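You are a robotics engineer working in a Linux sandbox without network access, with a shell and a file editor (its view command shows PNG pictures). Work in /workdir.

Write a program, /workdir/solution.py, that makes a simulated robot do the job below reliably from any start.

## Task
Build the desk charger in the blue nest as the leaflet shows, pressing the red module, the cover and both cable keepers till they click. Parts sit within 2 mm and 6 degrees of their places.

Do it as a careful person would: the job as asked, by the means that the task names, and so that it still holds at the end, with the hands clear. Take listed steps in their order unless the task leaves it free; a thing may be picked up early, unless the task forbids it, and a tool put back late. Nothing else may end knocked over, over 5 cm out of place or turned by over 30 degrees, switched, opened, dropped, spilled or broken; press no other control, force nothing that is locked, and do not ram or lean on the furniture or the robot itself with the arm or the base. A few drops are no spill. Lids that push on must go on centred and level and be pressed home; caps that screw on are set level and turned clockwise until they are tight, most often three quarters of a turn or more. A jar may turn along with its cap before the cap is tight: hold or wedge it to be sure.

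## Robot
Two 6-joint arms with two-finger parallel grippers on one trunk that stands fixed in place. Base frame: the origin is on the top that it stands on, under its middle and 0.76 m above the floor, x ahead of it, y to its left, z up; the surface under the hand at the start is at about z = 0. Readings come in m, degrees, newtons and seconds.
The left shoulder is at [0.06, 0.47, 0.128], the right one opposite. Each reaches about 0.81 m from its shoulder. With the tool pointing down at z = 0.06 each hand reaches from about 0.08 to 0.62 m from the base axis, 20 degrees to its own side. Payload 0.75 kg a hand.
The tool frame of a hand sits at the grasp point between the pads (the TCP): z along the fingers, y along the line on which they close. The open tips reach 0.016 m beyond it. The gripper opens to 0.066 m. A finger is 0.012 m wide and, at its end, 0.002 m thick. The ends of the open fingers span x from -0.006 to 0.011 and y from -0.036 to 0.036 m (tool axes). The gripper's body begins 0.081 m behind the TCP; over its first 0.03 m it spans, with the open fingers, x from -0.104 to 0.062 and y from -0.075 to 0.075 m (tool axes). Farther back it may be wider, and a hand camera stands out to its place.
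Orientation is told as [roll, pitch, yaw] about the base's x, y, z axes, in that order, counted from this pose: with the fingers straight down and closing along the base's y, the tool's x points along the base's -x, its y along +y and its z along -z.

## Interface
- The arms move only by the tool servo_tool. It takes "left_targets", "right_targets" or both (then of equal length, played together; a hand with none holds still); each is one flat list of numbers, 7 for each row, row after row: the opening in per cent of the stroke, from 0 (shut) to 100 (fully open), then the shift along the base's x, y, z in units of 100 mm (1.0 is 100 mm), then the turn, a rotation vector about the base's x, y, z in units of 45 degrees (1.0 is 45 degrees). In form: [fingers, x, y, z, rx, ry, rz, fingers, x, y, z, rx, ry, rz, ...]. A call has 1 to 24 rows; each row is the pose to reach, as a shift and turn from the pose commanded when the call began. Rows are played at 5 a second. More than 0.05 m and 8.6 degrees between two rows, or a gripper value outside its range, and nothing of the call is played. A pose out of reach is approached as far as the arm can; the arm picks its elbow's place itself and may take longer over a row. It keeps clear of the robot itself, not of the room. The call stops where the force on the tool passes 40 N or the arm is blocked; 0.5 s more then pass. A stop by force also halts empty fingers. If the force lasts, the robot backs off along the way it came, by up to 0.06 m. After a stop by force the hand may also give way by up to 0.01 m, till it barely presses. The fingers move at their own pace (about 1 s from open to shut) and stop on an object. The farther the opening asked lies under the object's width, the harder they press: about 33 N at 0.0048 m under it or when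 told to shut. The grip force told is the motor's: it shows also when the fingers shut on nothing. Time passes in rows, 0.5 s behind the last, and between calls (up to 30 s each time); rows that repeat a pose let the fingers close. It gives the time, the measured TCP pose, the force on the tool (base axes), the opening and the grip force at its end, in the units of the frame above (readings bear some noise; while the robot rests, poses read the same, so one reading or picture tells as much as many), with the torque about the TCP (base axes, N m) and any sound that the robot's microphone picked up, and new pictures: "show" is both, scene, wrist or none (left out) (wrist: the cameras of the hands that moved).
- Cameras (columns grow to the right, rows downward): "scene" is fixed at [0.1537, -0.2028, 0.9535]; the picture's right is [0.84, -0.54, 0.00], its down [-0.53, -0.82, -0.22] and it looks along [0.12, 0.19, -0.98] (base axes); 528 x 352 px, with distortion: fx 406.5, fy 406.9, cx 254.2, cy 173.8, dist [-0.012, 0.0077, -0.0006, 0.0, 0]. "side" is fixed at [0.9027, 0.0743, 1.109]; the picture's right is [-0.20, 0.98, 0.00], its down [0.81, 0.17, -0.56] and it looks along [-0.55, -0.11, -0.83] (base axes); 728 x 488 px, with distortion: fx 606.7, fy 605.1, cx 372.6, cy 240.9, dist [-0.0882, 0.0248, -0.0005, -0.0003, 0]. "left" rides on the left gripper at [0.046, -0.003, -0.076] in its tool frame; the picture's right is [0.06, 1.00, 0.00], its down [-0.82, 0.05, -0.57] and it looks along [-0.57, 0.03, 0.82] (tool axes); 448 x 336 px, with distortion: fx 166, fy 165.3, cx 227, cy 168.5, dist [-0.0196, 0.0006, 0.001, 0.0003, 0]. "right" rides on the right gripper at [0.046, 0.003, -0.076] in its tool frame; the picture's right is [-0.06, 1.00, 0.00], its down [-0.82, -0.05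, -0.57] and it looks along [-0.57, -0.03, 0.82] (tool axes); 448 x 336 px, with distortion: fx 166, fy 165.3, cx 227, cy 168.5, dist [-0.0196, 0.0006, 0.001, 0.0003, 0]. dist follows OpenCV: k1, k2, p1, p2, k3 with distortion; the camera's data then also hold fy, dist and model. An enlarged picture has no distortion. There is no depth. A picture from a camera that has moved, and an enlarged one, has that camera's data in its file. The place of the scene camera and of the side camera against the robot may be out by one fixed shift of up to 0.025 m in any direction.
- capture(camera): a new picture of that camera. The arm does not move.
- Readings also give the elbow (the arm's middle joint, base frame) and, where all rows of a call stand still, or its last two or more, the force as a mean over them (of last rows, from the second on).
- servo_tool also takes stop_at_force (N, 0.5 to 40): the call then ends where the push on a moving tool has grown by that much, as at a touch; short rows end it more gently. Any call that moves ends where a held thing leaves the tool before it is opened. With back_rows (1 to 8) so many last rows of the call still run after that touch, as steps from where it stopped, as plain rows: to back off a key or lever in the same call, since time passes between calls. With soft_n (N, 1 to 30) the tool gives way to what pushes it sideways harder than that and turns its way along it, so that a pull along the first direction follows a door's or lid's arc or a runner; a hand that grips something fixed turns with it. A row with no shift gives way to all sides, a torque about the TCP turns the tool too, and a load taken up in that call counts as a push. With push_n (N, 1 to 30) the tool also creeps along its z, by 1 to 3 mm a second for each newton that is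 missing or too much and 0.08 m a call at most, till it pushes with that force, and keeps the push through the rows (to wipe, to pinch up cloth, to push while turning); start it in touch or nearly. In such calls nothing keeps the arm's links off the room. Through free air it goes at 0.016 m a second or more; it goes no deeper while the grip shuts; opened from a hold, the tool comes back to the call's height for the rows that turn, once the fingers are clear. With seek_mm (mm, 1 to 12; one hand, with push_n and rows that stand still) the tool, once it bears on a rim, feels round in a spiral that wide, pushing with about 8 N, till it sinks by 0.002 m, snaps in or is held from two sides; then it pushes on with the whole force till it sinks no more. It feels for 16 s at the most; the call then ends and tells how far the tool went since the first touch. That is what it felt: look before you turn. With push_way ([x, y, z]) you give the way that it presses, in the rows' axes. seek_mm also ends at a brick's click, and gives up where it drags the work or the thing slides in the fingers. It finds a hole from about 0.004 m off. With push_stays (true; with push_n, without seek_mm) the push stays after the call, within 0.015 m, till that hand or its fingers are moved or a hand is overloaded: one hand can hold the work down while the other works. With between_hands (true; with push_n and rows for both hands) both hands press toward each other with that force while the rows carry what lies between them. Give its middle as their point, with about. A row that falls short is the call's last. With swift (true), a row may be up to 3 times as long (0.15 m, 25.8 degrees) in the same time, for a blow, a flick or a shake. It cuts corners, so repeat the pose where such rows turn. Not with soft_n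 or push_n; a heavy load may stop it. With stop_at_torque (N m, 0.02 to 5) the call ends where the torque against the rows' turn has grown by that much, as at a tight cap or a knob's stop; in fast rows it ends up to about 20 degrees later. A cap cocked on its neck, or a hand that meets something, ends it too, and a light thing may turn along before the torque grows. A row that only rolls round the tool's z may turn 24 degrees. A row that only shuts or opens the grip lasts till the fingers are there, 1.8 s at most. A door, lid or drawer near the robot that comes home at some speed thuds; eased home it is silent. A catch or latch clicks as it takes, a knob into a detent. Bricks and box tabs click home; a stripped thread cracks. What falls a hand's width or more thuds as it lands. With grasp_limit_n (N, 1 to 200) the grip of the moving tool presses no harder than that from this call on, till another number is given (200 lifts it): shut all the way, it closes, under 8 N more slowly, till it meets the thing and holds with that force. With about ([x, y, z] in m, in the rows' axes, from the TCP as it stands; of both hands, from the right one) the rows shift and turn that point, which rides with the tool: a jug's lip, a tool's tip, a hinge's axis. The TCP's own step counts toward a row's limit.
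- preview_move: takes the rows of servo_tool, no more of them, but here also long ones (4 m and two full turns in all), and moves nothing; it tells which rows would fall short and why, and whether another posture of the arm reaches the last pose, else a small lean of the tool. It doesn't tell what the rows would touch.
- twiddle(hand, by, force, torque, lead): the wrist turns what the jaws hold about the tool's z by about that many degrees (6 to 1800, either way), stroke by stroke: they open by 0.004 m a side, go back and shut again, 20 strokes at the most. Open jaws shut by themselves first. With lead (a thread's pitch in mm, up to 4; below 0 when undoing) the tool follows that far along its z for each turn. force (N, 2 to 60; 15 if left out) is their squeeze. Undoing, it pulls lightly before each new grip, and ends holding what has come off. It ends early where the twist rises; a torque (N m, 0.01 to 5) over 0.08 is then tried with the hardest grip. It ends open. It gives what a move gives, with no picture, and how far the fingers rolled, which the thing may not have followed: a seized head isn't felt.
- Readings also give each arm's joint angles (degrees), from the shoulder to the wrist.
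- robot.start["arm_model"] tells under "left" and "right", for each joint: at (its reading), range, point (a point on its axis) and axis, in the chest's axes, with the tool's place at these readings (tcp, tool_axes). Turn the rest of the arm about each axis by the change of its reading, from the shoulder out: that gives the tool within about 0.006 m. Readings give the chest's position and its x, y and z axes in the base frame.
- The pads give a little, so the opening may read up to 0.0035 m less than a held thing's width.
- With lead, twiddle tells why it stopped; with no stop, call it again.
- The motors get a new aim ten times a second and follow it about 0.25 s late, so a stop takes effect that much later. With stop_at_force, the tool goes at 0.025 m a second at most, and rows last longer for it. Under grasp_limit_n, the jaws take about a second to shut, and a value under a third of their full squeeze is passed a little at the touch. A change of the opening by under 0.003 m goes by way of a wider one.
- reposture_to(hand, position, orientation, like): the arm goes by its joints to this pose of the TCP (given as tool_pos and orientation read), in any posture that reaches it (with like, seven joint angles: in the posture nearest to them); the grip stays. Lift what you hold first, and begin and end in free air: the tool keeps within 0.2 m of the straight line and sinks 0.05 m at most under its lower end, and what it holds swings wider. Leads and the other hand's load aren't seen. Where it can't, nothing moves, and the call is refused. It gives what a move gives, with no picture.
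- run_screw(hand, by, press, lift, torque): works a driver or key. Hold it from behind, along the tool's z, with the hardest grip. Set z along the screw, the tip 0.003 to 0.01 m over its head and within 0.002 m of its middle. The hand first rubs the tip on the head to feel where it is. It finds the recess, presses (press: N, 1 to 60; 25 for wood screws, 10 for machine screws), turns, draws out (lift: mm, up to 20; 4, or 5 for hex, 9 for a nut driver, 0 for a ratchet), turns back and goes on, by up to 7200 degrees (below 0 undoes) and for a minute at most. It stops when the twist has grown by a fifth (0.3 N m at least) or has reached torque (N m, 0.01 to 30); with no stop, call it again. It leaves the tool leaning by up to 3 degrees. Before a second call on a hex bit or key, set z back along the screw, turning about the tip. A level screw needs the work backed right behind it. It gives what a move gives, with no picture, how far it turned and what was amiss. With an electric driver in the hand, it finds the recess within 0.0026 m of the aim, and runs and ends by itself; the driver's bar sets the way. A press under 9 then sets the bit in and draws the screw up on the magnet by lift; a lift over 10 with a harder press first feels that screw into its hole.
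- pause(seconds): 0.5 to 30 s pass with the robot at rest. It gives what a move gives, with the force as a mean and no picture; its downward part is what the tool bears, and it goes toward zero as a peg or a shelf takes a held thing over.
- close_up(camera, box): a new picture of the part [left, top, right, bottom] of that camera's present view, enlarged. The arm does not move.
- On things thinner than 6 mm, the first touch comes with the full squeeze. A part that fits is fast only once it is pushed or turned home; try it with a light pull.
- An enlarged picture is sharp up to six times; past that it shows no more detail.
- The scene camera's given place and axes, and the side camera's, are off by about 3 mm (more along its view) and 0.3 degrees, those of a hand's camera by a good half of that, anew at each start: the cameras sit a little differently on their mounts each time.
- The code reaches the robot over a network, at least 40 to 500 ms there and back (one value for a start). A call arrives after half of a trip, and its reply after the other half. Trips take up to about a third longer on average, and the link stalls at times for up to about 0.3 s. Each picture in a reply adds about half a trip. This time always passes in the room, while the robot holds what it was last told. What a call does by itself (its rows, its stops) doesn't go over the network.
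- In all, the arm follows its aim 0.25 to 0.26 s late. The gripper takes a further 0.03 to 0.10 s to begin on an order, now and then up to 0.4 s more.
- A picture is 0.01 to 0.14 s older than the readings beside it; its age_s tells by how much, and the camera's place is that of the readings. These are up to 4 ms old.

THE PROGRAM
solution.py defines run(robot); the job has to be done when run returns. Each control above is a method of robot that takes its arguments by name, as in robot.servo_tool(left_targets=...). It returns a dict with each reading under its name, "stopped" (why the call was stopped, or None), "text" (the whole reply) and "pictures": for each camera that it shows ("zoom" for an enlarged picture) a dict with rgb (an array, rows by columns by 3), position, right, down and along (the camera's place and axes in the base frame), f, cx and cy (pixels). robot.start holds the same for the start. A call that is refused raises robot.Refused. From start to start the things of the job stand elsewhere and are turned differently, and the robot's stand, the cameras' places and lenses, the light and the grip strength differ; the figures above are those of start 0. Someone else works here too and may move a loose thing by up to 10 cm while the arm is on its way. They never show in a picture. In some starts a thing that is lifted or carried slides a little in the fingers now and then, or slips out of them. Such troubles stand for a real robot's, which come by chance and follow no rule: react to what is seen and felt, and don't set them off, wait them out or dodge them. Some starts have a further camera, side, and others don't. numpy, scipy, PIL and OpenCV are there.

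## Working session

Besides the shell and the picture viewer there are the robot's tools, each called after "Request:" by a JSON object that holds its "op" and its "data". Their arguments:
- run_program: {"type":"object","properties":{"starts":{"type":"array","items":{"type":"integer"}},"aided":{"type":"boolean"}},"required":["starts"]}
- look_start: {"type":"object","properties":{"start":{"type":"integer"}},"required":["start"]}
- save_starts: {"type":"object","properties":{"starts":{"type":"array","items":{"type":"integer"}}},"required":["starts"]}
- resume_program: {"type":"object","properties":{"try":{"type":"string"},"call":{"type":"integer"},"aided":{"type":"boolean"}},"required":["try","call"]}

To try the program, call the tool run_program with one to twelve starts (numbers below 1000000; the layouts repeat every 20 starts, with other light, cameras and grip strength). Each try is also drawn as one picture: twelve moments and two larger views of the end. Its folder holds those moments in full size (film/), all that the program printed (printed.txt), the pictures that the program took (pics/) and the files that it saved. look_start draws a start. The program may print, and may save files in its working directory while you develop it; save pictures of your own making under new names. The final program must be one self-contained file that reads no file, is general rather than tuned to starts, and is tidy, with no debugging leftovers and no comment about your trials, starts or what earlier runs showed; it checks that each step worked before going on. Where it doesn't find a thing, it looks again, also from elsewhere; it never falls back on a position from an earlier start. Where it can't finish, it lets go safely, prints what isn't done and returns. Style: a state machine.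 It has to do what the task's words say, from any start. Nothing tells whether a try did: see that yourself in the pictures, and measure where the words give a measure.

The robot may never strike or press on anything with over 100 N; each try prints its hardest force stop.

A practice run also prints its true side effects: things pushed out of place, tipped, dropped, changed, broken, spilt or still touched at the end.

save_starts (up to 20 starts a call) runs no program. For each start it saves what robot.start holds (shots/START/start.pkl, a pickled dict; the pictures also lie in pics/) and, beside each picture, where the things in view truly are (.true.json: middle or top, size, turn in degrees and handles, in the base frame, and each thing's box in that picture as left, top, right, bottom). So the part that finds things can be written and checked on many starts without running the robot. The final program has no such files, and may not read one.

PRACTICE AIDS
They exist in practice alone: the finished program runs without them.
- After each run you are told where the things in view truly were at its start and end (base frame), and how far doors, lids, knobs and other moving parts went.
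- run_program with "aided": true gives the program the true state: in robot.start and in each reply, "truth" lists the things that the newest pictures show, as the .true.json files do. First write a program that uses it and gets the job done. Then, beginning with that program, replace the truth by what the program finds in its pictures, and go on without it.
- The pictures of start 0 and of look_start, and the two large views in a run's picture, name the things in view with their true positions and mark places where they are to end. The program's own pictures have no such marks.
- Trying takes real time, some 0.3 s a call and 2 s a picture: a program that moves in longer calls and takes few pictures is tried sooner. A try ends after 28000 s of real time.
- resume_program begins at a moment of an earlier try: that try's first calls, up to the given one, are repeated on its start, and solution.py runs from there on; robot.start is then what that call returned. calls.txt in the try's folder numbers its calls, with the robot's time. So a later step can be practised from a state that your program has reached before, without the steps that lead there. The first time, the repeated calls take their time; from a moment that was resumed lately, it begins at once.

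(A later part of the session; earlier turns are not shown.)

```bash
cd /workdir; cat src/h_plan.py
```

```text
# ---------------------------------------------------------------- room to move

def rim(x, y, z, spacing):
    """Points round a level rectangle."""
    xs, ys = (np.linspace(a, b, int(abs(b - a) / spacing) + 2) for a, b in (x, y))
    return [(u, v, z) for u in xs for v in ys if u in x or v in y]


@functools.lru_cache(maxsize=None)
def finger_points(opening):
    """Points on both fingers' ends, in the tool frame."""
    points = []
    for back in (0, 2.5, 5, 8, 12, 17, 23, 30):
        x, y = (-2.2 - 0.367 * back, 7.9 + 0.192 * back), (0.1 * back, 1.7 + 0.442 * back)
        points += rim(x, y, 16 - back, 4 + 0.25 * back)
    points = np.array(points) + (0, opening / 2, 0)
    return np.vstack([points, points * (1, -1, 1)]).astype(np.float32)


@functools.lru_cache(maxsize=None)
def body_points(opening):
    """Points on the fingers' roots, the gripper, its camera and the wrist."""
    half = opening / 2
    points = rim((-18, 16), (-half - 20, half + 20), -24, 14) + rim((-26, 22), (-half - 26, half + 26), -42, 14)
    points += rim((-34, 33), (-half - 28, half + 28), -62, 16) + rim((-22, 27), (-75, 75), -76, 16)
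    points += rim((32, 62), (-24, 24), -68, 14) + rim((32, 64), (-24, 24), -92, 14)
    points += rim((-104, -30), (-25, 25), -91, 16) + rim((-116, 40), (-25, 25), -112, 24) + rim((-116, 40), (-35, 35), -148, 24)
    return np.array(points + rim((-40, 40), (-40, 40), -220, 40), np.float32)


class Room:
    """How high the known things stand over each square millimetre of the table, and how high the clutter may."""

    CORNER, SHAPE = np.array([-150, -600]), (850, 1200)
    LEVELS = (0, TRAY_TOP, NEST_FLOOR + 7, NEST_FLOOR + 20, NEST_FLOOR + 36)

    def __init__(self, tray, things, clutter):
        self.heights = np.zeros(self.SHAPE, np.float32)
        self.fill(apply(tray.pose, tray.kind.model.hull), TRAY_TOP)
        self.clutter = clutter.copy()
        for thing in things:
            self.draw(thing)
            if thing.kind is GUIDE and tilt_of(thing.pose) < 20:  # it falls over at a touch, so the fingers keep off it
                cv2.circle(self.clutter, self.cells(thing.middle)[::-1].tolist(), 7, float(thing.middle[2] + 10), -1)
        self.far, self.side = apply(tray.pose, tray.kind.model.hull)[:, 0].max(), tray.middle[1]
        self.grown = {}

    def lower(self, depth):
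        self.heights -= depth
        self.grown.clear()

    @classmethod
    def cells(cls, points):
        return np.clip((points[..., :2] - cls.CORNER).astype(np.int32), 0, np.array(cls.SHAPE, np.int32) - 1)

    def fill(self, points, height):
        cv2.fillConvexPoly(self.heights, cv2.convexHull(self.cells(points)[:, ::-1].copy()), height)

    def draw(self, thing):
        points = apply(thing.pose, np.vstack([thing.kind.model.skin, thing.kind.model.point]))
        cells = self.cells(points)
        low, high = cells.min(0), cells.max(0) + 1
        patch = np.zeros(high - low + 8, np.float32)
        np.maximum.at(patch, tuple((cells - low + 4).T), points[:, 2].astype(np.float32))
        gaps = np.ones((1 + 2 * round(thing.kind.spacing * 1.4),) * 2)
        area = self.heights[low[0]:high[0], low[1]:high[1]]
        np.maximum(area, cv2.morphologyEx(patch, cv2.MORPH_CLOSE, gaps)[4:-4, 4:-4], out=area)

    def height(self, points, margin=0, wary=False):
        """The greatest height within the margin of each point; if wary, with the clutter."""
        if (margin, wary) not in self.grown:
            heights = np.where(self.clutter > 0, np.maximum(self.heights, self.clutter), self.heights) if wary else self.heights
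            self.grown[margin, wary] = cv2.dilate(heights, cv2.getStructuringElement(cv2.MORPH_ELLIPSE, (2 * margin + 1,) * 2))
        cells = self.cells(points)
        return self.grown[margin, wary][cells[..., 0], cells[..., 1]]

    def floors(self, place, reach):
        """The levels on which a thing near the place may lie."""
        around = place[:2] + np.vstack([circle(0, 0, share * reach, 8) for share in (1, 0.6, 0.3)])
        return sorted({min(self.LEVELS, key=lambda level: abs(level - height)) for height in self.height(around)})

    def buries(self, model, T):
        """Whether a thing in this pose would be sunk into what is there."""
        points = apply(T, model.skin[::3])
        return np.mean(points[:, 2] < self.height(points) - 5) > 0.12

    def bears(self, model, T):
        """Whether a thing could be at rest in this pose: neither buried nor hovering."""
        points = apply(T, model.skin[::3])
        over = points[:, 2] - self.height(points)
        lowest = points[:, 2] < points[:, 2].min() + 7
        return over.min() < 6 and np.mean(over[lowest] < 11) > 0.3 and not self.buries(model, T)

    def fence(self, points):
        """How far points are from the pole, from the leaflet behind the tray and from the feeder to its right."""
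        x, y, z = np.moveaxis(points, -1, 0)
        return np.minimum.reduce([np.hypot(x, y) - 58, self.far + 54 + 0.48 * z - x, np.maximum(y - self.side + 415, 340 - x)])

    def clearance(self, world, margin, wary=False):
        """For each row of points, how far its lowest is over what stands there."""
        return (world[..., 2] - self.height(world, margin, wary)).min(-1)

    def intrusion(self, world):
        """For each row of points, the share that is where clutter may be."""
        return (world[..., 2] < self.height(world, 1, True)).mean(-1)

    def cost(self, tools, openings):
        """The cost of having the gripper at each of these poses, with each of the openings in turn."""
        body = placed(tools, body_points(max(openings)))
        known, wary = self.clearance(body, 5), self.clearance(body, 5, True)
        cost = np.where((known > 4) & (self.fence(body).min(1) > 0), np.clip(1 - wary / 15, 0, 1) + 6 * (wary < 2), np.inf)
        cost += 200 * self.intrusion(body)
        for opening in openings:
            fit_so_far = np.flatnonzero(np.isfinite(cost))
            fingers = placed(tools[fit_so_far], finger_points(opening))
            tight, wary, roomy = self.clearance(fingers, 1), self.clearance(fingers, 1, True), self.clearance(fingers, 3, True)
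            extra = 0.3 * np.clip(1 - tight / 3, 0, 1) + 0.4 * (roomy < 0) + np.clip(-wary, 0, 3) * 3 + 60 * self.intrusion(fingers)
            cost[fit_so_far] += np.where((tight > 0.2) & (self.fence(fingers).min(1) > -5), extra / len(openings), np.inf)
        return cost


def placed(poses, points):
    """The points as they lie for each pose."""
    poses = poses.astype(np.float32)
    return points @ np.swapaxes(poses[:, :3, :3], 1, 2) + poses[:, None, :3, 3]


def route(arm, goal, room, load=()):
    """Joint readings that lead to the goal's, well over all that is in the way; load holds points on what is carried."""
    opening = round(max(arm.width, arm.opening))
    points = np.vstack([finger_points(opening)[::3], body_points(opening), np.reshape(load, (-1, 3))]).astype(np.float32)
    between = [arm.folded(70)] if (abs(arm.joints[0]) > 110) != (abs(goal[0]) > 110) else []
    options = []
    for rises in sorted(itertools.product((0, 2, 4, 7, 10, 14, 20), repeat=2), key=sum):
        first, last = (q - (0, rise, 0, 0, 0, 0) for q, rise in zip((arm.joints, goal), rises))
        corners = [first, *between, last]
        fine = np.vstack([np.linspace(a, b, int(np.abs(b - a).max() / 1.5) + 2) for a, b in zip(corners, corners[1:])])
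        world = placed(arm.true_pose(fine), points)
        fence = room.fence(world).min(1)
        spare = min((world[..., 2] - room.height(world, 10, True)).min() - 16, fence.min() - min(fence[0] - 2, fence[-1] - 2, 10))
        options.append((spare, [first] * 3 * bool(rises[0]) + between + [last] * 3 * bool(rises[1]) + [goal]))
        if spare >= 0:
            break
    return max(options, key=lambda option: option[0])[1]


# ---------------------------------------------------------------- choosing grasps

class Grasps:
    """The ways to hold one kind of thing: the tool's poses in its frame, the widths and the costs."""

    def __init__(self, kind):
        pad = np.array([(x, 0, z) for x in np.linspace(-1.7, 7.4, 10) for z in np.linspace(7.5, 15.5, 9)])
        at_tip = pad[:, 2] > 13
        poses, widths, areas, costs = [], [], [], []
        for axis, (low, high, patches, *risk) in kind.faces.items():
            closing, others = np.eye(3)[axis], np.delete(np.arange(3), axis)
            anchors = np.array(kind.anchors, float)
            anchors[:, axis] = (low + high) / 2
            for side, swing in itertools.product(SIDES, range(0, 360, 15)):
                approach = rot(closing * swing) @ np.eye(3)[others[1]]
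                R = np.c_[np.cross(side * closing, approach), side * closing, approach]
                for anchor, along, across in itertools.product(np.unique(anchors, axis=0), np.arange(-6, 6.1, 1.5), (-3, 0, 3)):
                    T = pose(R, anchor + R @ ((across, 0, along) - TIP))
                    u, v = apply(T, pad)[:, others].T
                    on = np.any([(u > u0) & (u < u1) & (v > v0) & (v < v1) for u0, u1, v0, v1 in patches], axis=0)
                    if on[at_tip].sum() >= 5:
                        poses.append(T), widths.append(high - low)
                        costs.append(0.05 * (abs(across) + 6 - along + max(np.linalg.norm(anchor - anchors[0]) - 3, 0)) + sum(risk))
                        areas.append(on.sum() + on[at_tip].sum())
        area = np.array(areas) / max(areas)
        keep = area > 0.3
        self.poses, self.widths = np.array(poses)[keep], np.array(widths)[keep]
        self.costs = (4 * (1 - area) ** 2 + costs)[keep]
        self.kind = kind

    def opening(self, width, spare):
        return round(min(width + spare, Arm.STROKE))

    def costs_at(self, arm, T, room, spare, seated=False):
        """For each grasp, the cost of using it on the thing at T, and the tool's pose for that.

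        spare: how much wider than the thing the fingers are to open there.
        """
        costs, tools = np.full(len(self.poses), np.inf), np.zeros_like(self.poses)
        for twin in self.kind.twins:
            options = T @ twin @ self.poses
            lean = np.degrees(np.arccos(np.clip(-options[:, 2, 2], -1, 1)))
            slant = np.degrees(np.arccos(options[:, 2, :3] @ unit(arm.mount[:3, 3] - TIP)))
            cost = np.where(lean < 62, (lean / 45) ** 2 * (0.5 + 3 * seated) + seated * (np.maximum(slant - 35, 0) / 35) ** 2, np.inf)
            upright = np.flatnonzero(np.isfinite(cost))
            cost[upright] += np.maximum(arm.strain(options[upright]), arm.strain(shift(0, 0, 25) @ options[upright]))
            for width in np.unique(self.widths):
                open_to = np.flatnonzero((cost < costs) & (self.widths == width))
                if len(open_to):
                    cost[open_to] += room.cost(options[open_to], (round(width), self.opening(width, spare)))
            better = cost < costs
            costs[better], tools[better] = cost[better], options[better]
        return costs, tools


@functools.lru_cache(maxsize=None)
def grasps_of(kind):
    return Grasps(kind)


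PICK_SPARE, SEAT_SPARE = 9, 5
Plan = collections.namedtuple('Plan', 'cost arm grip width spare goal final')


def free_spots(room, kind, near):
    """Places on the bare table where a part may be put down, if possible near the given ones."""
    grid = np.stack(np.mgrid[150:330:10, -260:261:10], -1).reshape(-1, 2)
    taken = ((room.heights > room.heights.min() + 1) | (room.clutter > 0)).astype(np.uint8)
    cells = room.cells(grid)
    space = cv2.distanceTransform(1 - taken, cv2.DIST_L2, 5)[cells[:, 0], cells[:, 1]] - kind.model.size / 2
    spots = []
    for wish in near:
        merit = np.minimum(space, 55) - 0.15 * np.linalg.norm(grid - wish[:2], axis=1) - 200 * (space < 8)
        if all(np.linalg.norm(grid[merit.argmax()] - spot) > 40 for spot in spots):
            spots.append(grid[merit.argmax()])
    return spots


def table_stops(room, kind, near):
    """Poses in which a part may be put down on the bare table."""
    return [kind.resting(R, spot, 0) for spot in free_spots(room, kind, [*near, np.array([240, 0])])
            for R in lying_ways(kind, 30, kind.stands)]


def plan_transfer(arms, kind, start, seats, room, spare=PICK_SPARE, penalties=lambda arm, tools: 0):
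    """The cheapest next move of a part towards one of its seats, or None.

    penalties(arm, tools) adds what earlier attempts have taught about taking it from the start.
    """
    grasps = grasps_of(kind)
    picks, onward = {}, {}
    for arm in arms:
        costs, tools = grasps.costs_at(arm, start, room, spare)
        picks[arm] = costs + grasps.costs + penalties(arm, tools), tools
        onward[arm] = [(*grasps.costs_at(arm, seat, room, min(spare, SEAT_SPARE), seated=True), True) for seat in seats]

    def cheapest():
        options = []
        for arm, (pick, tools) in picks.items():
            for costs, goals, final in onward[arm]:
                k = (pick + costs).argmin()
                options.append(Plan(pick[k] + costs[k], arm, inv(start) @ tools[k], grasps.widths[k], spare,
                                    goals[k] @ inv(tools[k]) @ start, final))
        return min(options, key=lambda plan: plan.cost)

    if cheapest().cost > 2.5:
        stops = table_stops(room, kind, [start[:3, 3], seats[0][:3, 3]])
        tables = {arm: [grasps.costs_at(arm, T, room, PICK_SPARE) for T in stops] for arm in arms}
        handling = {arm: np.array([costs for costs, _ in tables[arm]]) for arm in arms}
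        rest = {arm: np.min([costs for costs, _, _ in onward[arm]], axis=0) for arm in arms}
        for _ in range(3):
            from_stop = 1.5 + np.min([(handling[arm] + grasps.costs + rest[arm]).min(1) for arm in arms], axis=0)
            rest = {arm: np.minimum(rest[arm], (handling[arm] + from_stop[:, None]).min(0)) for arm in arms}
        for arm in arms:
            onward[arm] += [(costs + later, goals, False) for (costs, goals), later in zip(tables[arm], from_stop)]
    plan = cheapest()
    return plan if np.isfinite(plan.cost) else None


def vantage(arm, point, distance, room, earlier=(), opening=Arm.STROKE):
    """A tool pose whose camera sees the point from that far, if possible from another side than the earlier rays."""
    heading = np.degrees(np.arctan2(*(point - arm.shoulder)[1::-1]))
    R = np.array([rot(Z * heading) @ rot(Y * -lean) @ rot(Z * roll) @ rot(Y * tip) @ DOWN
                  for lean in (0, 12, 24, 36, 48) for roll in range(-160, 161, 20) for tip in (-12, 0, 12)])
    sight = unit(np.array([-0.3, 0.0, 1.0]))
    tools = pose(R, point - R @ (arm.mount[:3, 3] + distance * sight))
    rays = R @ sight
    slant = np.degrees(np.arccos(-rays[:, 2]))
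    cost = arm.strain(tools) + ((slant - (26 if distance < 200 else 10)) / 20) ** 2 + np.abs(arm.aim(tools) - arm.joints)[:, 3:].max(1) / 250
    for ray in earlier:
        cost += 3 * np.clip(1 - np.degrees(np.arccos(np.clip(rays @ ray, -1, 1))) / 42, 0, 1)
    lines = point - rays[:, None] * np.arange(22.0, 80, 4)[:, None]
    cost += 2 * (room.clearance(lines, 4, True) < 4)
    hand = placed(tools, np.vstack([finger_points(round(opening))[::3], body_points(round(opening))]))
    cost[(room.clearance(hand, 8, True) < 12) | (room.fence(hand).min(1) < 7)] = np.inf
    return tools[cost.argmin()] if np.isfinite(cost.min()) else None
```

```bash
cd /workdir; cat src/j_bench.py
```

```text
# ---------------------------------------------------------------- moving and looking

def spread(mm, degrees):
    return np.array([mm] * 3 + [degrees] * 3, float)


def sliding(mm, degrees):
    """The spread of a thing that stays on its level."""
    return np.array([mm, mm, 0.05 * mm, 0.05 * degrees, 0.05 * degrees, degrees])


def raised(T, height):
    return shift(0, 0, height) @ T


ANY, CLUTTER_TOP, BENCH_HALF_WIDTH = 1e3, 45, 345
WORK_AREA = box((70, 590), (-420, 400), (0,), None).points


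class Bench:
    """The robot, and the things on the table as far as they are known."""

    def __init__(self, robot):
        self.robot, self.belief = Link(robot), Belief()
        self.arms = [Arm(self.robot, side) for side in ('left', 'right')]
        for arm in self.arms:
            self.belief.admit(arm, arm.SPREAD)
            self.belief.admit(arm.camera, spread(1.6, 0.2))
        pictures = robot.start['pictures']
        self.overheads = [Camera(name, pictures[name], camera_pose(pictures[name])) for name in ('scene', 'side') if name in pictures]
        for camera in self.overheads:
            self.belief.admit(camera, spread(15, 0.3))
        self.tray, self.nest = Thing(TRAY, np.eye(4)), Thing(NEST, np.eye(4))
        self.parts, self.missing = [], [Thing(step.kind, np.eye(4)) for step in STEPS]
        self.fitted, self.riders, self.refuted = {}, {}, []
        self.unexplained, self.clutter = None, np.zeros(Room.SHAPE, np.float32)

    def room(self, *without):
        return Room(self.tray, [t for t in [self.nest] + self.parts if t not in without and not t.holder], self.clutter)

    def work(self):
        """The nest and what is fitted in it."""
        return [self.nest, *self.fitted.values()]

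    def loose(self):
        return [part for part in self.parts if part not in self.work() and not part.holder]

    def over_nest(self, part):
        return (np.abs(apply(inv(self.nest.pose), part.middle)[:2]) < (68, 40)).all()

    def built_on(self, name):
        """The names of the parts that are fitted to this one, or to those."""
        names = [name]
        for step in STEPS:
            if step.base in names and step.name in self.fitted:
                names.append(step.name)
        return names[1:]

    def mark_loose(self, name):
        """Counts a part as loose again. What is built on it rides along till it is back in place."""
        part = self.fitted.pop(name)
        for other in self.built_on(name):
            rider = self.riders[other] = self.fitted.pop(other)
            rider.holder, rider.local = part, inv(part.pose) @ rider.pose
            self.belief.admit(rider, spread(0, 0))
        return part

    def mark_fitted(self, step, part):
        """Counts a part as fitted, and with it those that rode on it."""
        self.fitted[step.name] = part
        for name, rider in list(self.riders.items()):
            if rider.holder is part:
                rider.holder, rider.local = None, rider.pose
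                self.belief.admit(rider, spread(30, 10))
                self.belief.assume(rider, part, rider.pose, spread(0.4, 0.7))
                self.fitted[name] = self.riders.pop(name)

    def go(self, goal):
        """Takes the working arm's tool to a pose in free air."""
        self.travel(self.arm, self.arm.aim(goal))

    def travel(self, arm, joints):
        if arm.adrift:
            arm.anchor()
        load = [apply(t.local, t.kind.model.point[::7]) for t in self.parts if t.holder is arm]
        arm.follow(route(arm, joints, self.room(), *load))

    def park(self, arm):
        if abs(arm.joints[0]) < 140:
            self.travel(arm, arm.folded(150))

    def use(self, arm):
        """Makes this the working arm; the other one gets out of the way."""
        for other in self.arms:
            if other is not arm:
                self.park(other)
        self.arm = arm
        if not arm.calibrated:
            self.calibrate()

    def nearest_arm(self, point):
        """The arm to look at a point with; the working one if it is near enough."""
        return min(self.arms, key=lambda arm: np.linalg.norm((point - arm.shoulder)[:2]) - 70 * (arm is self.arm))

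    def picture(self, point, field):
        arm = self.arm
        picture = arm.camera.close_up(self.robot, point, field)
        self.belief.age(arm)
        return View(picture, arm.camera.pose, arm.camera)

    def view_of(self, point, distance, field, earlier=()):
        """Goes where the hand's camera sees the point, from another side than in the earlier views, and looks."""
        rays = [unit(point - view.camera[:3, 3]) for view in earlier]
        room = self.room()
        for farther in (0, 30, 70):
            tool = vantage(self.arm, point, distance + farther, room, rays)
            if tool is not None:
                self.arm.opening = Arm.STROKE
                self.go(tool)
                return self.picture(point, field)
        raise Trouble('there is no place to look from')

    def shade(self, view, thing):
        """Tells the view where its camera is, and what may stand before the thing."""
        view.refresh()
        eye, middle, arm = view.camera[:3, 3], thing.middle, view.source.holder
        view.blockers = [(f.kind.model, f.pose) for f in arm.fingers()] if arm and thing.kind not in FINGERS.values() else []
        for other in [self.tray, self.nest] + self.parts:
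            share = np.clip((other.middle - eye) @ (middle - eye) / ((middle - eye) @ (middle - eye)), 0, 1)
            distance = np.linalg.norm(eye + share * (middle - eye) - other.middle)
            if other is not thing and distance < (other.kind.model.size + thing.kind.model.size) / 2:
                view.blockers.append((other.kind.model, other.pose))

    def track(self, view, thing, slack=None, need=0.4, along=()):
        """Corrects the belief by a view of a thing, and tells if it was seen.

        It may have moved by about the slack, and then the things in along have moved with it.
        """
        belief, camera, model = self.belief, view.source, thing.kind.model
        need *= thing.kind.contrast if thing.holder else 1
        self.shade(view, thing)

        def sighted(*slack):
            T, support, info = belief.sight(view, camera, thing, *slack)
            return support, T, tempered(info, model, T, view.camera[:3, 3])

        def merit(support, T, info):
            return support - 0.06 - 0.01 * belief.surprise(thing, camera, T, info, slack) ** 2

        found = sighted()
        if slack is not None:
            wider = sighted(slack)
            if merit(*wider) > found[0]:
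                found = wider
        support, T, info = found
        if support < need:
            return False
        if belief.surprise(thing, camera, T, info) > 4.5:
            if slack is None:
                return False
            firm = 4 * np.linalg.inv(belief.doubt(thing, camera, spread(0.05, 0.05)))
            unmoved = fit(model, thing.pose, [view], (1.6, 1.0), (thing.pose, firm))[1]
            if unmoved > merit(*found):
                return unmoved >= need
            belief.loosen(list(dict.fromkeys([thing, *along])), slack)
        belief.relate(thing, camera, T, info)
        return True

    def showing(self, view, thing):
        """The length of the thing's edges that the view shows."""
        self.shade(view, thing)
        contour = Contour(view, thing.kind.model, thing.pose)
        if len(contour.index) <= 5:
            return 0.0
        contour.lay(thing.pose)
        return contour.length

    def track_work(self, view):
        """Corrects the belief about the nest and the large parts in it, and tells if they were seen."""
        lengths = {thing: self.showing(view, thing) for thing in self.work() if thing.kind.model.size > 60}
        seen = False
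        for thing in sorted(lengths, key=lengths.get, reverse=True):
            if lengths[thing] > 90 and not (thing.kind is BOARD and 'top cover' in self.fitted):
                slack = sliding(2, 1.5) if not seen and lengths[thing] > 0.6 * max(lengths.values()) else None
                seen |= (seen or slack is not None) and self.track(view, thing, slack, along=self.work())
        return seen

    def adopt(self, thing, views, sightings):
        """Starts the belief about a thing afresh from its sightings in the latest views."""
        model = thing.kind.model
        thing.local = sightings[-1].T
        self.belief.admit(thing, spread(30, 10))
        for view, seen in zip(views, sightings):
            T, _, info = fit(model, seen.T, [view], (1.0,), (seen.T, np.diag(1 / spread(1, 2) ** 2)))
            info = tempered(info + np.diag(1 / spread(5, 5) ** 2), model, T, view.camera[:3, 3])
            if view is not views[-1]:
                info = np.linalg.solve(np.eye(6) + info @ np.diag(spread(1.2, 0.5) ** 2), info)
            self.belief.relate(thing, view.source, view.source.pose @ inv(views[-1].camera) @ T, info)
        self.ground(thing)

    def ground(self, thing, tolerance=(3.0, 9.0)):
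        """Takes in that a thing lies flat on the table, if it seems to."""
        kind, T = thing.kind, thing.pose
        up = max((twin[:3, :3] @ axis for twin in kind.twins for axis in kind.rests), key=lambda axis: T[2, :3] @ axis)
        if kind is GUIDE and abs(up[2]) < 0.5:
            up = unit(T[2, :3] * (1, 1, 0))
        flat = kind.resting(aligning(T[:3, :3] @ up, Z) @ T[:3, :3], thing.middle, 0)
        miss = gap(flat, T)
        if abs(miss[2]) < tolerance[0] and np.linalg.norm(miss[3:]) < tolerance[1]:
            tilt = 0.03 if kind in (NEST, TRAY) else 2.0 if kind is GUIDE and up[2] > 0.5 else 0.7
            self.belief.assume(thing, WORLD, flat, (ANY, ANY, 0.15, tilt, tilt, ANY))

    def balance(self, view):
        """Learns a camera's colour cast from the grey tray, and returns the view without it."""
        self.shade(view, self.tray)
        top = apply(self.tray.pose, TRAY.model.skin[TRAY.model.skin_normal[:, 2] > 0.9][::20])
        pixels = view.project(top[view.free(top)])[0]
        if len(pixels) < 50:
            return view
        grey = np.median(view.sample(view.rgb, pixels[None])[0], axis=0)
        change = np.clip((0.985, 1, 1.015) * grey[1:2] / grey, 0.9, 1.1).astype(np.float32)
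        view.source.gain = view.source.gain * change
        return View(dict(view.picture, rgb=view.picture['rgb'] * change), view.camera, view.source)

    def calibrate(self):
        """Learns the working arm's errors from views of the nest, the tray and its own fingers."""
        arm, tray, views = self.arm, self.tray, []
        self.find_nest()
        for finger in arm.fingers():
            views = views or [self.picture(apply(arm.pose, (0, 0, -4)), 76)]
            self.track(views[0], finger, need=0.3)
        for _ in range(3):
            views.append(self.view_of(self.nest.middle, 175, 175, views[1:]))
            if not self.track(views[-1], self.nest, need=0.35):
                self.find_nest()
        view = self.view_of(tray.middle, 270, 400)
        self.shade(view, tray)
        T, support, info = self.belief.sight(view, arm.camera, tray, sliding(4, 1))
        if support > 0.5:
            self.belief.relate(tray, arm.camera, T, tempered(info, TRAY.model, T, view.camera[:3, 3]))
        self.balance(view)
        arm.calibrated = True

    def find_nest(self, view=None, reach=125):
        """Finds the nest, by default with the hand's camera, and with it what is fitted in it."""
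        nest, belief = self.nest, self.belief
        view = view or self.view_of(nest.middle, 250, 330)
        self.shade(view, nest)
        others = [blocker for blocker in view.blockers if blocker[0] not in [part.kind.model for part in self.work()]]

        def judged(T):
            view.blockers = others + [(part.kind.model, T @ inv(nest.pose) @ part.pose) for part in self.fitted.values()]
            T, _, info = fit(NEST.model, T, [view], (4, 2.5, 1.6, 1.0), (T, np.diag(1 / spread(5, 2) ** 2)))
            return Sighting(view, NEST.model, T), info

        view.blockers = others
        firmness = (0, 0, 1, 99, 99, 0) if view.source in self.overheads else (0,) * 6
        poses = [s.T for s in recognise(view, NEST, nest.middle, reach, None, firmness)[:3]] + [nest.pose]
        best, info = max((judged(twin_near(NEST, T, nest.pose)) for T in poses), key=lambda rival: rival[0].score)
        if best.support < 0.4 or best.colour < 0.6:
            raise Trouble('the nest is not where it was')
        info = tempered(info, NEST.model, best.T, view.camera[:3, 3])
        if not self.arm.calibrated or belief.surprise(nest, view.source, best.T, info) > 4.5:
            moved = best.T @ inv(nest.pose)
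            for thing in self.work():
                thing.local = moved @ thing.local
            belief.loosen(self.work(), spread(30, 10))
            self.shake_work()
        belief.relate(nest, view.source, best.T, info)
        self.ground(nest, (40, 15))

    def shake_work(self):
        """Allows that the fitted parts have moved within their play."""
        for first in range(1, min(len(self.work()), 3)):
            self.belief.loosen(self.work()[first:], sliding(0.3, 0.3))

    def locate(self, part, place, reach, trust):
        """Looks at a place from two sides or more, and tells whether the part lies there.

        trust: how much it counts that the part is believed to be turned as it is.
        """
        kind, model = part.kind, part.kind.model
        unsure = [other for other in self.parts if self.over_nest(other) and (other.kind is GUIDE or other in self.loose())]
        room, views, rivals = self.room(part, *unsure), [], []
        likes = [other for other in self.fitted.values() if other.kind is kind]
        fallen = model.size < 60 and (reach > 20 or self.over_nest(part))
        for count in range(1, 5):
            part.local = shift(*(place - part.middle)) @ part.local
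            views.append(self.view_of(place, 125 + 0.45 * model.size, 1.1 * model.size + 2 * reach, views))
            self.shade(views[-1], part)
            found = recognise(views[-1], kind, place, reach, room)
            found += recognise_fallen(views[-1], kind, place, reach, room) if fallen else []
            fresh = [seen.T for seen in sorted(found, key=lambda seen: -seen.score)
                     if not any(self.overlap(other, apply(seen.T, model.middle), kind) for other in likes)]
            rivals = weighed(views, kind, fresh[:3] + [rival[-1].T for _, rival in rivals] + fresh[3:], part.pose, trust)
            merit, best = rivals[0] if rivals else (0, [])
            need = max([0.54 if kind in SHELLS else 0.42] + [0.72 * seen.support for seen in best])
            good = [(view, seen) for view, seen in zip(views, best)
                    if seen.support > need and seen.colour > 0.55 and not room.buries(model, seen.T)]
            if not good or good[-1][0] is not views[-1]:
                if count - len(good) > 1:
                    return False
                continue
            if not fallen or best[-1].score > 0.15:
                place, reach = apply(best[-1].T, model.middle), 7
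            clear = len(good) > 1 and (len(rivals) < 2 or merit - rivals[1][0] > 0.15)
            if clear or count == 4 and len(good) >= (2 if fallen else 1):
                self.adopt(part, *zip(*good))
                return True
        return False

    def find_fixture(self, view, fixture):
        """Finds the tray or the nest in a top view."""
        kind, rivals = fixture.kind, []
        view.refresh()
        for place in likely_places(view, kind, 5):
            rivals += recognise(view.crop(place, kind.model.size + 170), kind, place, 55, None, (0, 0, 0, 99, 99, 0))[:1]
            if rivals and rivals[-1].support > 0.55:
                break
        best = max(rivals, key=lambda rival: rival.support, default=None)
        if best is None or best.support < 0.35:
            raise Trouble('the tray or the nest is not in sight')
        fixture.local = best.T
        self.belief.admit(fixture, spread(30, 10))
        self.belief.assume(fixture, view.source, best.T, (1.5, 1.5, 4, 0.3, 0.3, 0.3))
        self.ground(fixture, (60, 15))

    def overview(self, number):
        """A top view: first from each fixed camera, then from a hand over each part of the table; at last None."""
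        if number < len(self.overheads):
            for arm in self.arms:
                self.park(arm)
            view = self.overheads[number].panorama(self.robot, WORK_AREA, 1.5)
            self.track(view, self.tray, need=0.3)
            return self.balance(view)
        for x, y in list(itertools.product((480, 350, 220), (-180, 0, 180)))[number - len(self.overheads):]:
            place = np.array([x, self.tray.middle[1] + y, 0])
            self.use(self.nearest_arm(place))
            view = self.view_of(place, 270, 280)
            return top_view([view.picture], view.source, place + box(120, 130, (0,), None).points, 1.5)
        return None

    def lose(self, part):
        self.parts.remove(part)
        self.missing.append(part)

    def refute(self, part):
        """Takes in that the part is not where it seemed to be."""
        self.refuted.append((part.kind, part.middle))
        self.lose(part)

    def judge(self, view, part):
        """How well a view bears out that a part lies near where it is believed to be."""
        self.shade(view, part)
        near = view.crop(part.middle, part.kind.model.size + 30)
        return Sighting(near, part.kind.model, self.belief.sight(near, view.source, part, sliding(1, 2))[0])

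    def scan(self, view, wanted=None):
        """Checks the loose parts that a top view shows, and looks in it for the missing ones.

        wanted: a kind that is favoured, and for which others of its looks may have been mistaken.
        """
        view.refresh()
        for part in self.loose():
            seen = self.judge(view, part)
            doubtful = seen.support < 0.3 or seen.colour < 0.4 or (part.kind in LOOK_ALIKE and wanted in LOOK_ALIKE)
            if doubtful and seen.share > 0.7 and not self.over_nest(part):
                self.lose(part)
        spots = view.on_level(np.moveaxis(np.indices(view.shape[::-1])[::-1], 0, -1), 0)
        strange = foreign(view, self.tray) & (self.room().fence(spots) > 0)
        for thing in [self.nest] + self.parts:
            strange &= ~silhouette(view, apply(thing.pose, thing.kind.model.hull), 3)
        for large in (True, False, False):
            kinds = dict.fromkeys(part.kind for part in self.missing if (part.kind.model.size > 60) == large)
            offers = [offer for kind in kinds for offer in self.offers(view, kind, strange)]
            for _, kind, T in sorted(offers, key=lambda offer: -offer[0] - 0.2 * (offer[1] is wanted)):
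                part = next((part for part in self.missing if part.kind is kind), None)
                hull = apply(T, kind.model.hull)
                if part and not any(self.overlap(other, apply(T, kind.model.middle), kind) for other in self.parts):
                    self.enter(part, T, view.source)
                    strange &= ~silhouette(view, hull, 3)
        if view.source in self.overheads:
            self.unexplained = view, strange
        self.map_clutter()

    def map_clutter(self):
        """Works out how high unknown things may stand, from the patches that nothing explains in the last top view."""
        view, strange = self.unexplained
        view.refresh()
        for part in self.loose():
            strange &= ~silhouette(view, apply(part.pose, part.kind.model.hull), 3)
        patches = cv2.morphologyEx(strange.astype(np.uint8), cv2.MORPH_OPEN, np.ones((7, 7)))
        labels = cv2.connectedComponents(patches)[1]
        bulky = np.isin(labels, labels[cv2.erode(patches, np.ones((15, 15))) > 0]).astype(np.uint8)
        cells = np.float32([(0, 0), (500, 0), (0, 500)])
        self.clutter = np.zeros(Room.SHAPE, np.float32)
        for height in range(3, CLUTTER_TOP + 1, 3):
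            pixels = view.project(np.c_[cells[:, ::-1] + Room.CORNER + 0.5, [height] * 3])[0]
            warp = cv2.getAffineTransform(np.float32(pixels), cells)
            self.clutter[cv2.warpAffine(bulky, warp, Room.SHAPE[::-1]) > 0] = height

    @staticmethod
    def overlap(thing, middle, kind):
        model, local = thing.kind.model, apply(inv(thing.pose), middle)
        return np.linalg.norm(local - np.clip(local, model.low, model.high)) < 0.16 * kind.model.size

    def enter(self, part, T, camera):
        part.local = T
        self.belief.admit(part, spread(30, 10))
        self.belief.assume(part, camera, T, spread(1.5, 4))
        self.missing.remove(part)
        self.parts.append(part)

    def offers(self, view, kind, strange):
        """Scores, with kind and pose, for where a missing part may be among the strange pixels of a top view."""
        size, room, offers, sure = kind.model.size, self.room(), [], []
        for place in likely_places(view, kind, 7, strange if size < 60 else None):
            self.shade(view, Thing(kind, shift(*(place - kind.model.middle))))
            doubts = sum(other is kind and np.linalg.norm((spot - place)[:2]) < 20 for other, spot in self.refuted)
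            for seen in recognise(view.crop(place, size + 40), kind, place, 10, room, (0, 0, 1, 0.2, 0.2, 0))[:2]:
                inner, near, far = (silhouette(view, apply(seen.T, kind.model.hull), margin) for margin in (-1, 2, 8))
                if seen.support > 0.3 and seen.colour > 0.5 and abs(place[1] - self.tray.middle[1]) < BENCH_HALF_WIDTH:
                    alone = (strange[inner].mean() if size < 60 else 0.5) - 1.5 * strange[far & ~near].mean()
                    offers.append((seen.score + 0.4 * alone - 0.25 * doubts, kind, seen.T))
                    if offers[-1][0] > 0.65 and all(np.linalg.norm(seen.T[:3, 3] - spot) > size for spot in sure):
                        sure.append(seen.T[:3, 3])
            if len(sure) >= sum(part.kind is kind for part in self.missing):
                break
        return offers
```

```bash
cd /workdir; sed -n 1,260p src/k_job.py
```

```text
# ---------------------------------------------------------------- the job

class Pecks:
    """Chooses where to try a hole next, from where the part has landed in vain."""

    GRID = np.stack(np.mgrid[-3:3.01:0.15, -3:3.01:0.15], -1)

    def __init__(self):
        self.odds, self.count = np.exp(-np.linalg.norm(self.GRID, axis=2) / 0.45), 0
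        self.drift = np.zeros(2)

    def wish(self):
        chance = cv2.GaussianBlur(self.odds, (0, 0), 3)
        return self.GRID[np.unravel_index(chance.argmax(), chance.shape)]

    def aim(self):
        """Where to aim, given how the arm has drifted on its way down."""
        return np.r_[self.wish() - self.drift, 0]

    def missed(self, landing):
        self.count += 1
        self.drift += np.clip(landing[:2] - self.wish(), -2, 2) / min(self.count + 1, 4)
        self.odds *= 1 - 0.8 * np.exp(-(np.abs(self.GRID - landing[:2]).max(2) / 0.55) ** 4)


class Job:
    """The state machine. Each state is a method that returns the next one."""

    SQUEEZE, MOST_TROUBLES, MOST_PICKS = 28, 10, 14

    def __init__(self, robot):
        self.bench = Bench(robot)
        self.part = self.plan = self.origin = self.pecks = None
        self.troubles, self.picks = collections.Counter(), collections.Counter()
        self.spoilt, self.clicked, self.looks, self.shaken = [], set(), 0, False
        self.hints = {}  # for a part: how far from its believed place it may lie, and the trust in its believed turn
        self.state = self.withdraw

    def run(self):
        while self.state:
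            try:
                self.state = self.state()
            except (Trouble, np.linalg.LinAlgError, cv2.error) as trouble:
                print(f'{self.step.name}: {trouble}')
                self.troubles[self.step.name] += 1
                self.state = self.after_trouble()

    def after_trouble(self):
        if self.state in (self.give_up, self.finish):
            return self.report
        if self.troubles[self.step.name] > self.MOST_TROUBLES:
            return self.give_up
        return self.state if self.state in (self.withdraw, self.survey) else self.recover

    @property
    def left(self):
        return [step for step in STEPS if step.name not in self.bench.fitted]

    @property
    def step(self):
        return (self.left or STEPS[-1:])[0]

    def base(self, step):
        return self.bench.fitted.get(step.base, self.bench.nest)

    def seats(self, step, ways_round=NEST.twins):
        base = self.base(step)
        return [base.pose @ twin @ step.seat for twin in (ways_round if base.kind is NEST else [np.eye(4)])]

    def seat(self, step=None, part=None):
        """The part's seat, turned as near to the part as it may be."""
        step, part = step or self.step, part or self.part
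        T = self.plan.goal if part.holder and self.plan.final else part.pose
        return min((twin_near(step.kind, seat, T) for seat in self.seats(step)), key=lambda seat: angle(seat @ inv(T)))

    def misfit(self, step=None, part=None):
        """The step from the seat to the part, in the seat's axes."""
        part = part or self.part
        seat, middle = self.seat(step, part), shift(*part.kind.model.middle)
        return both(seat).T @ gap(part.pose @ middle, seat @ middle)

    def sits(self, step=None, part=None, high=0.0):
        """Whether the part is believed to be in its seat, or at most that much over it."""
        part = part or self.part
        misfit = self.misfit(step, part) / (2 if part in self.clicked else 1)
        misfit[2] -= np.clip(misfit[2], 0, high)
        return np.linalg.norm(misfit[:3]) < 1.8 and np.linalg.norm(misfit[3:5 if part.kind is GUIDE else 6]) < 5.5

    def strays(self):
        """The parts of later steps that have come to lie on the work."""
        return [part for part in self.bench.loose() if part.kind is not self.step.kind and self.bench.over_nest(part)
                and not any(self.sits(step, part, step.proud) for step in self.left if step.kind is part.kind)]

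    def tool_for(self, T):
        """The tool's pose that puts the held part at T."""
        return T @ inv(self.part.local)

    def withdraw(self):
        """Takes both arms out of the fixed cameras' view."""
        for arm in self.bench.arms:
            arm.anchor()
            if abs(arm.joints[0]) < 140:
                arm.follow([arm.joints - (0, 4, 0, 0, 0, 0), arm.folded(max(abs(arm.joints[0]), 50)), arm.folded(150)])
        return self.survey

    def survey(self):
        bench = self.bench
        camera = bench.overheads[self.troubles[self.step.name] % len(bench.overheads)]
        view = camera.panorama(bench.robot, WORK_AREA, 1.5)
        bench.find_fixture(view, bench.tray)
        view = bench.balance(view)
        bench.find_fixture(view, bench.nest)
        bench.use(bench.nearest_arm(bench.nest.middle))
        bench.scan(view)
        return self.find

    def find(self):
        """Measures the next part with the hand's camera, or first one that is in its way."""
        bench, step = self.bench, self.step
        rivals = self.strays() or [part for part in bench.loose() if part.kind is step.kind]
        if not rivals:
            return self.search
        self.part = part = self.part if self.part in rivals else rivals[0]
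        place = part.middle
        bench.use(bench.nearest_arm(place))
        if not bench.locate(part, place, *self.hints.pop(part, (14, 0.0))):
            part.local = shift(*(place - part.middle)) @ part.local
            bench.refute(part)
            return self.search if part.kind is step.kind else self.find
        if part.kind is not step.kind:
            return self.choose if part in self.strays() else self.find
        self.looks = 0
        if self.sits(high=step.proud):
            return self.press if step.press and part not in self.clicked else self.accept
        return self.choose

    def search(self):
        """Looks for the next part from one more place."""
        bench, number = self.bench, self.looks
        self.looks += 1
        if number == 2:
            part = next(part for part in bench.missing if part.kind is self.step.kind)
            bench.enter(part, part.kind.resting(np.eye(3), bench.nest.middle, NEST_FLOOR), bench.nest)
            self.part, self.hints[part] = part, (65, 0.0)
            return self.find
        view = bench.overview(max(number - 2, 0) if number > 1 else 0)
        if view is None:
            self.looks = 0
            self.troubles[self.step.name] += 4
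            raise Trouble('it is nowhere to be seen')
        if view.source is bench.overheads[0]:
            bench.find_nest(view, 160)
        bench.scan(view, self.step.kind)
        return self.find

    def choose(self):
        bench, part, step = self.bench, self.part, self.step

        def penalties(arm, tools):
            cost = np.full(len(tools), 0.0 if arm is bench.arm else 0.4)
            for tool in self.spoilt:
                cost += 1.5 * (np.linalg.norm(tools[:, :3, :3] - tool[:3, :3], axis=(1, 2)) < 0.5)
            return cost

        self.picks[step.name] += 1
        if self.picks[step.name] > self.MOST_PICKS:
            return self.give_up
        room, astray = bench.room(part), part.kind is not step.kind
        if astray:
            seats = table_stops(room, part.kind, [part.middle])
        else:
            seats = self.seats(step, self.handy_ways_round() if step.kind is HOUSING else None)
        for _ in range(4):  # a flat part may lie in one of the tray's shallow pockets
            for spare in (PICK_SPARE, 3.5):
                self.plan = plan_transfer(bench.arms, part.kind, part.pose, seats, room, spare, penalties)
                if self.plan:
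                    self.plan = self.plan._replace(final=self.plan.final and not astray)
                    bench.use(self.plan.arm)
                    return self.pick
            room.lower(1.2)
        raise Trouble('there is no way to take hold of it')

    def handy_ways_round(self):
        """The ways round in the nest that leave the hand most room to bring the module in."""
        bench, costs = self.bench, []
        module = next((part for part in bench.loose() if part.kind is MODULE), None)
        if module is None:
            return NEST.twins
        for twin in NEST.twins:
            built = {'nest': Thing(NEST, bench.nest.pose @ twin)}
            for step in itertools.takewhile(lambda step: step.kind is not MODULE, STEPS):
                built[step.name] = Thing(step.kind, built[step.base].pose @ step.seat)
            gone = [thing.kind for thing in built.values()] + [MODULE]
            room = Room(bench.tray, [*built.values()] + [part for part in bench.loose() if part.kind not in gone], bench.clutter)
            seats = [built[step.base].pose @ step.seat for step in STEPS if step.kind is MODULE]
            plan = plan_transfer(bench.arms, MODULE, module.pose, seats, room)
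            costs.append(plan.cost if plan else np.inf)
        return [twin for twin, cost in zip(NEST.twins, costs) if cost <= min(costs) + 0.1]

    def pick(self):
        bench, part, plan = self.bench, self.part, self.plan
        arm, size = bench.arm, part.kind.model.size

        def above(height):
            tool = part.pose @ plan.grip
            return shift(*unit(Z - tool[2, 1] * tool[:3, 1]) * height) @ tool

        arm.opening = min(plan.width + plan.spare, Arm.STROKE)
        self.spoilt.append(above(0))
        bench.go(above(32))
        if not bench.track(bench.picture(part.middle, 1.1 * size + 12), part, sliding(2, 3), 0.4 * part.kind.contrast):
            raise Trouble('it is no longer where it was seen')
        self.origin = part.pose
        if bench.over_nest(part):
            self.origin = part.kind.resting(part.pose[:3, :3], free_spots(bench.room(), part.kind, [part.middle])[0], 0)
        for height, stride, tolerance in ((16, 5, (1.5, 1.5, 3)), (0, 3, (1.2, 1.2, 0.7))):
            arm.glide(above(height), stride)
            arm.settle(above(height), tolerance, 3)
            if np.linalg.norm(gap(above(height), arm.pose)[:3]) > 4.5:
                raise Trouble('something is in the way of the fingers')
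        arm.grip(0, grasp_limit_n=self.SQUEEZE)
        if not -4 < arm.width - plan.width < 2.5:
            if arm.width < 1.5:
                bench.refute(part)
            arm.grip(plan.width + plan.spare)
            raise Trouble('the fingers did not close on it as planned')
        bench.belief.hand(part, arm)
        self.clicked.discard(part)
        self.centre_in_pads(np.array([0.4, 2, 0.3, 4, 1.5, 4]))
        arm.glide(raised(arm.pose, 12), 4, free=False)
        arm.glide(raised(arm.pose, 22))
        self.check_hold(bench.picture(part.middle, 1.1 * size + 10))
        self.spoilt.pop()
        return self.carry

    def centre_in_pads(self, slack):
        """Takes in that the pads have moved the part by about the slack, and hold it square between them."""
        part, belief = self.part, self.bench.belief
        belief.loosen([part], slack)
        closing = part.local[:3, :3] @ self.plan.grip[:3, 1]
        grip = self.plan.grip[:3, 3] + self.plan.grip[:3, :3] @ TIP
        R = aligning(closing, Y) @ part.local[:3, :3]
        square = pose(R, apply(part.local, grip) * (1, 0, 1) - R @ grip)
        belief.assume(part, Thing(None, np.eye(4), part.holder), part.holder.pose @ square, (ANY, 0.25, ANY, 1.5, ANY, 1.0))

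    def holding(self):
        return bool(self.part and self.part.holder) and self.bench.arm.width > self.plan.width - 5

    def check_hold(self, view):
        if not self.holding():
            raise Trouble('it has slipped out of the fingers')
        if not self.bench.track(view, self.part, np.array([2, 0.2, 3.5, 1.2, 3, 1.2]), need=0.35):
            raise Trouble('it is not in the fingers as it should be')

    def hover(self):
        """How high over its seat the part is brought; a large one goes higher, to be clear of what lies beside the nest."""
        return max(self.step.sink + 26, (64 - self.seat()[2, 3]) * (self.step.kind in SHELLS))
```

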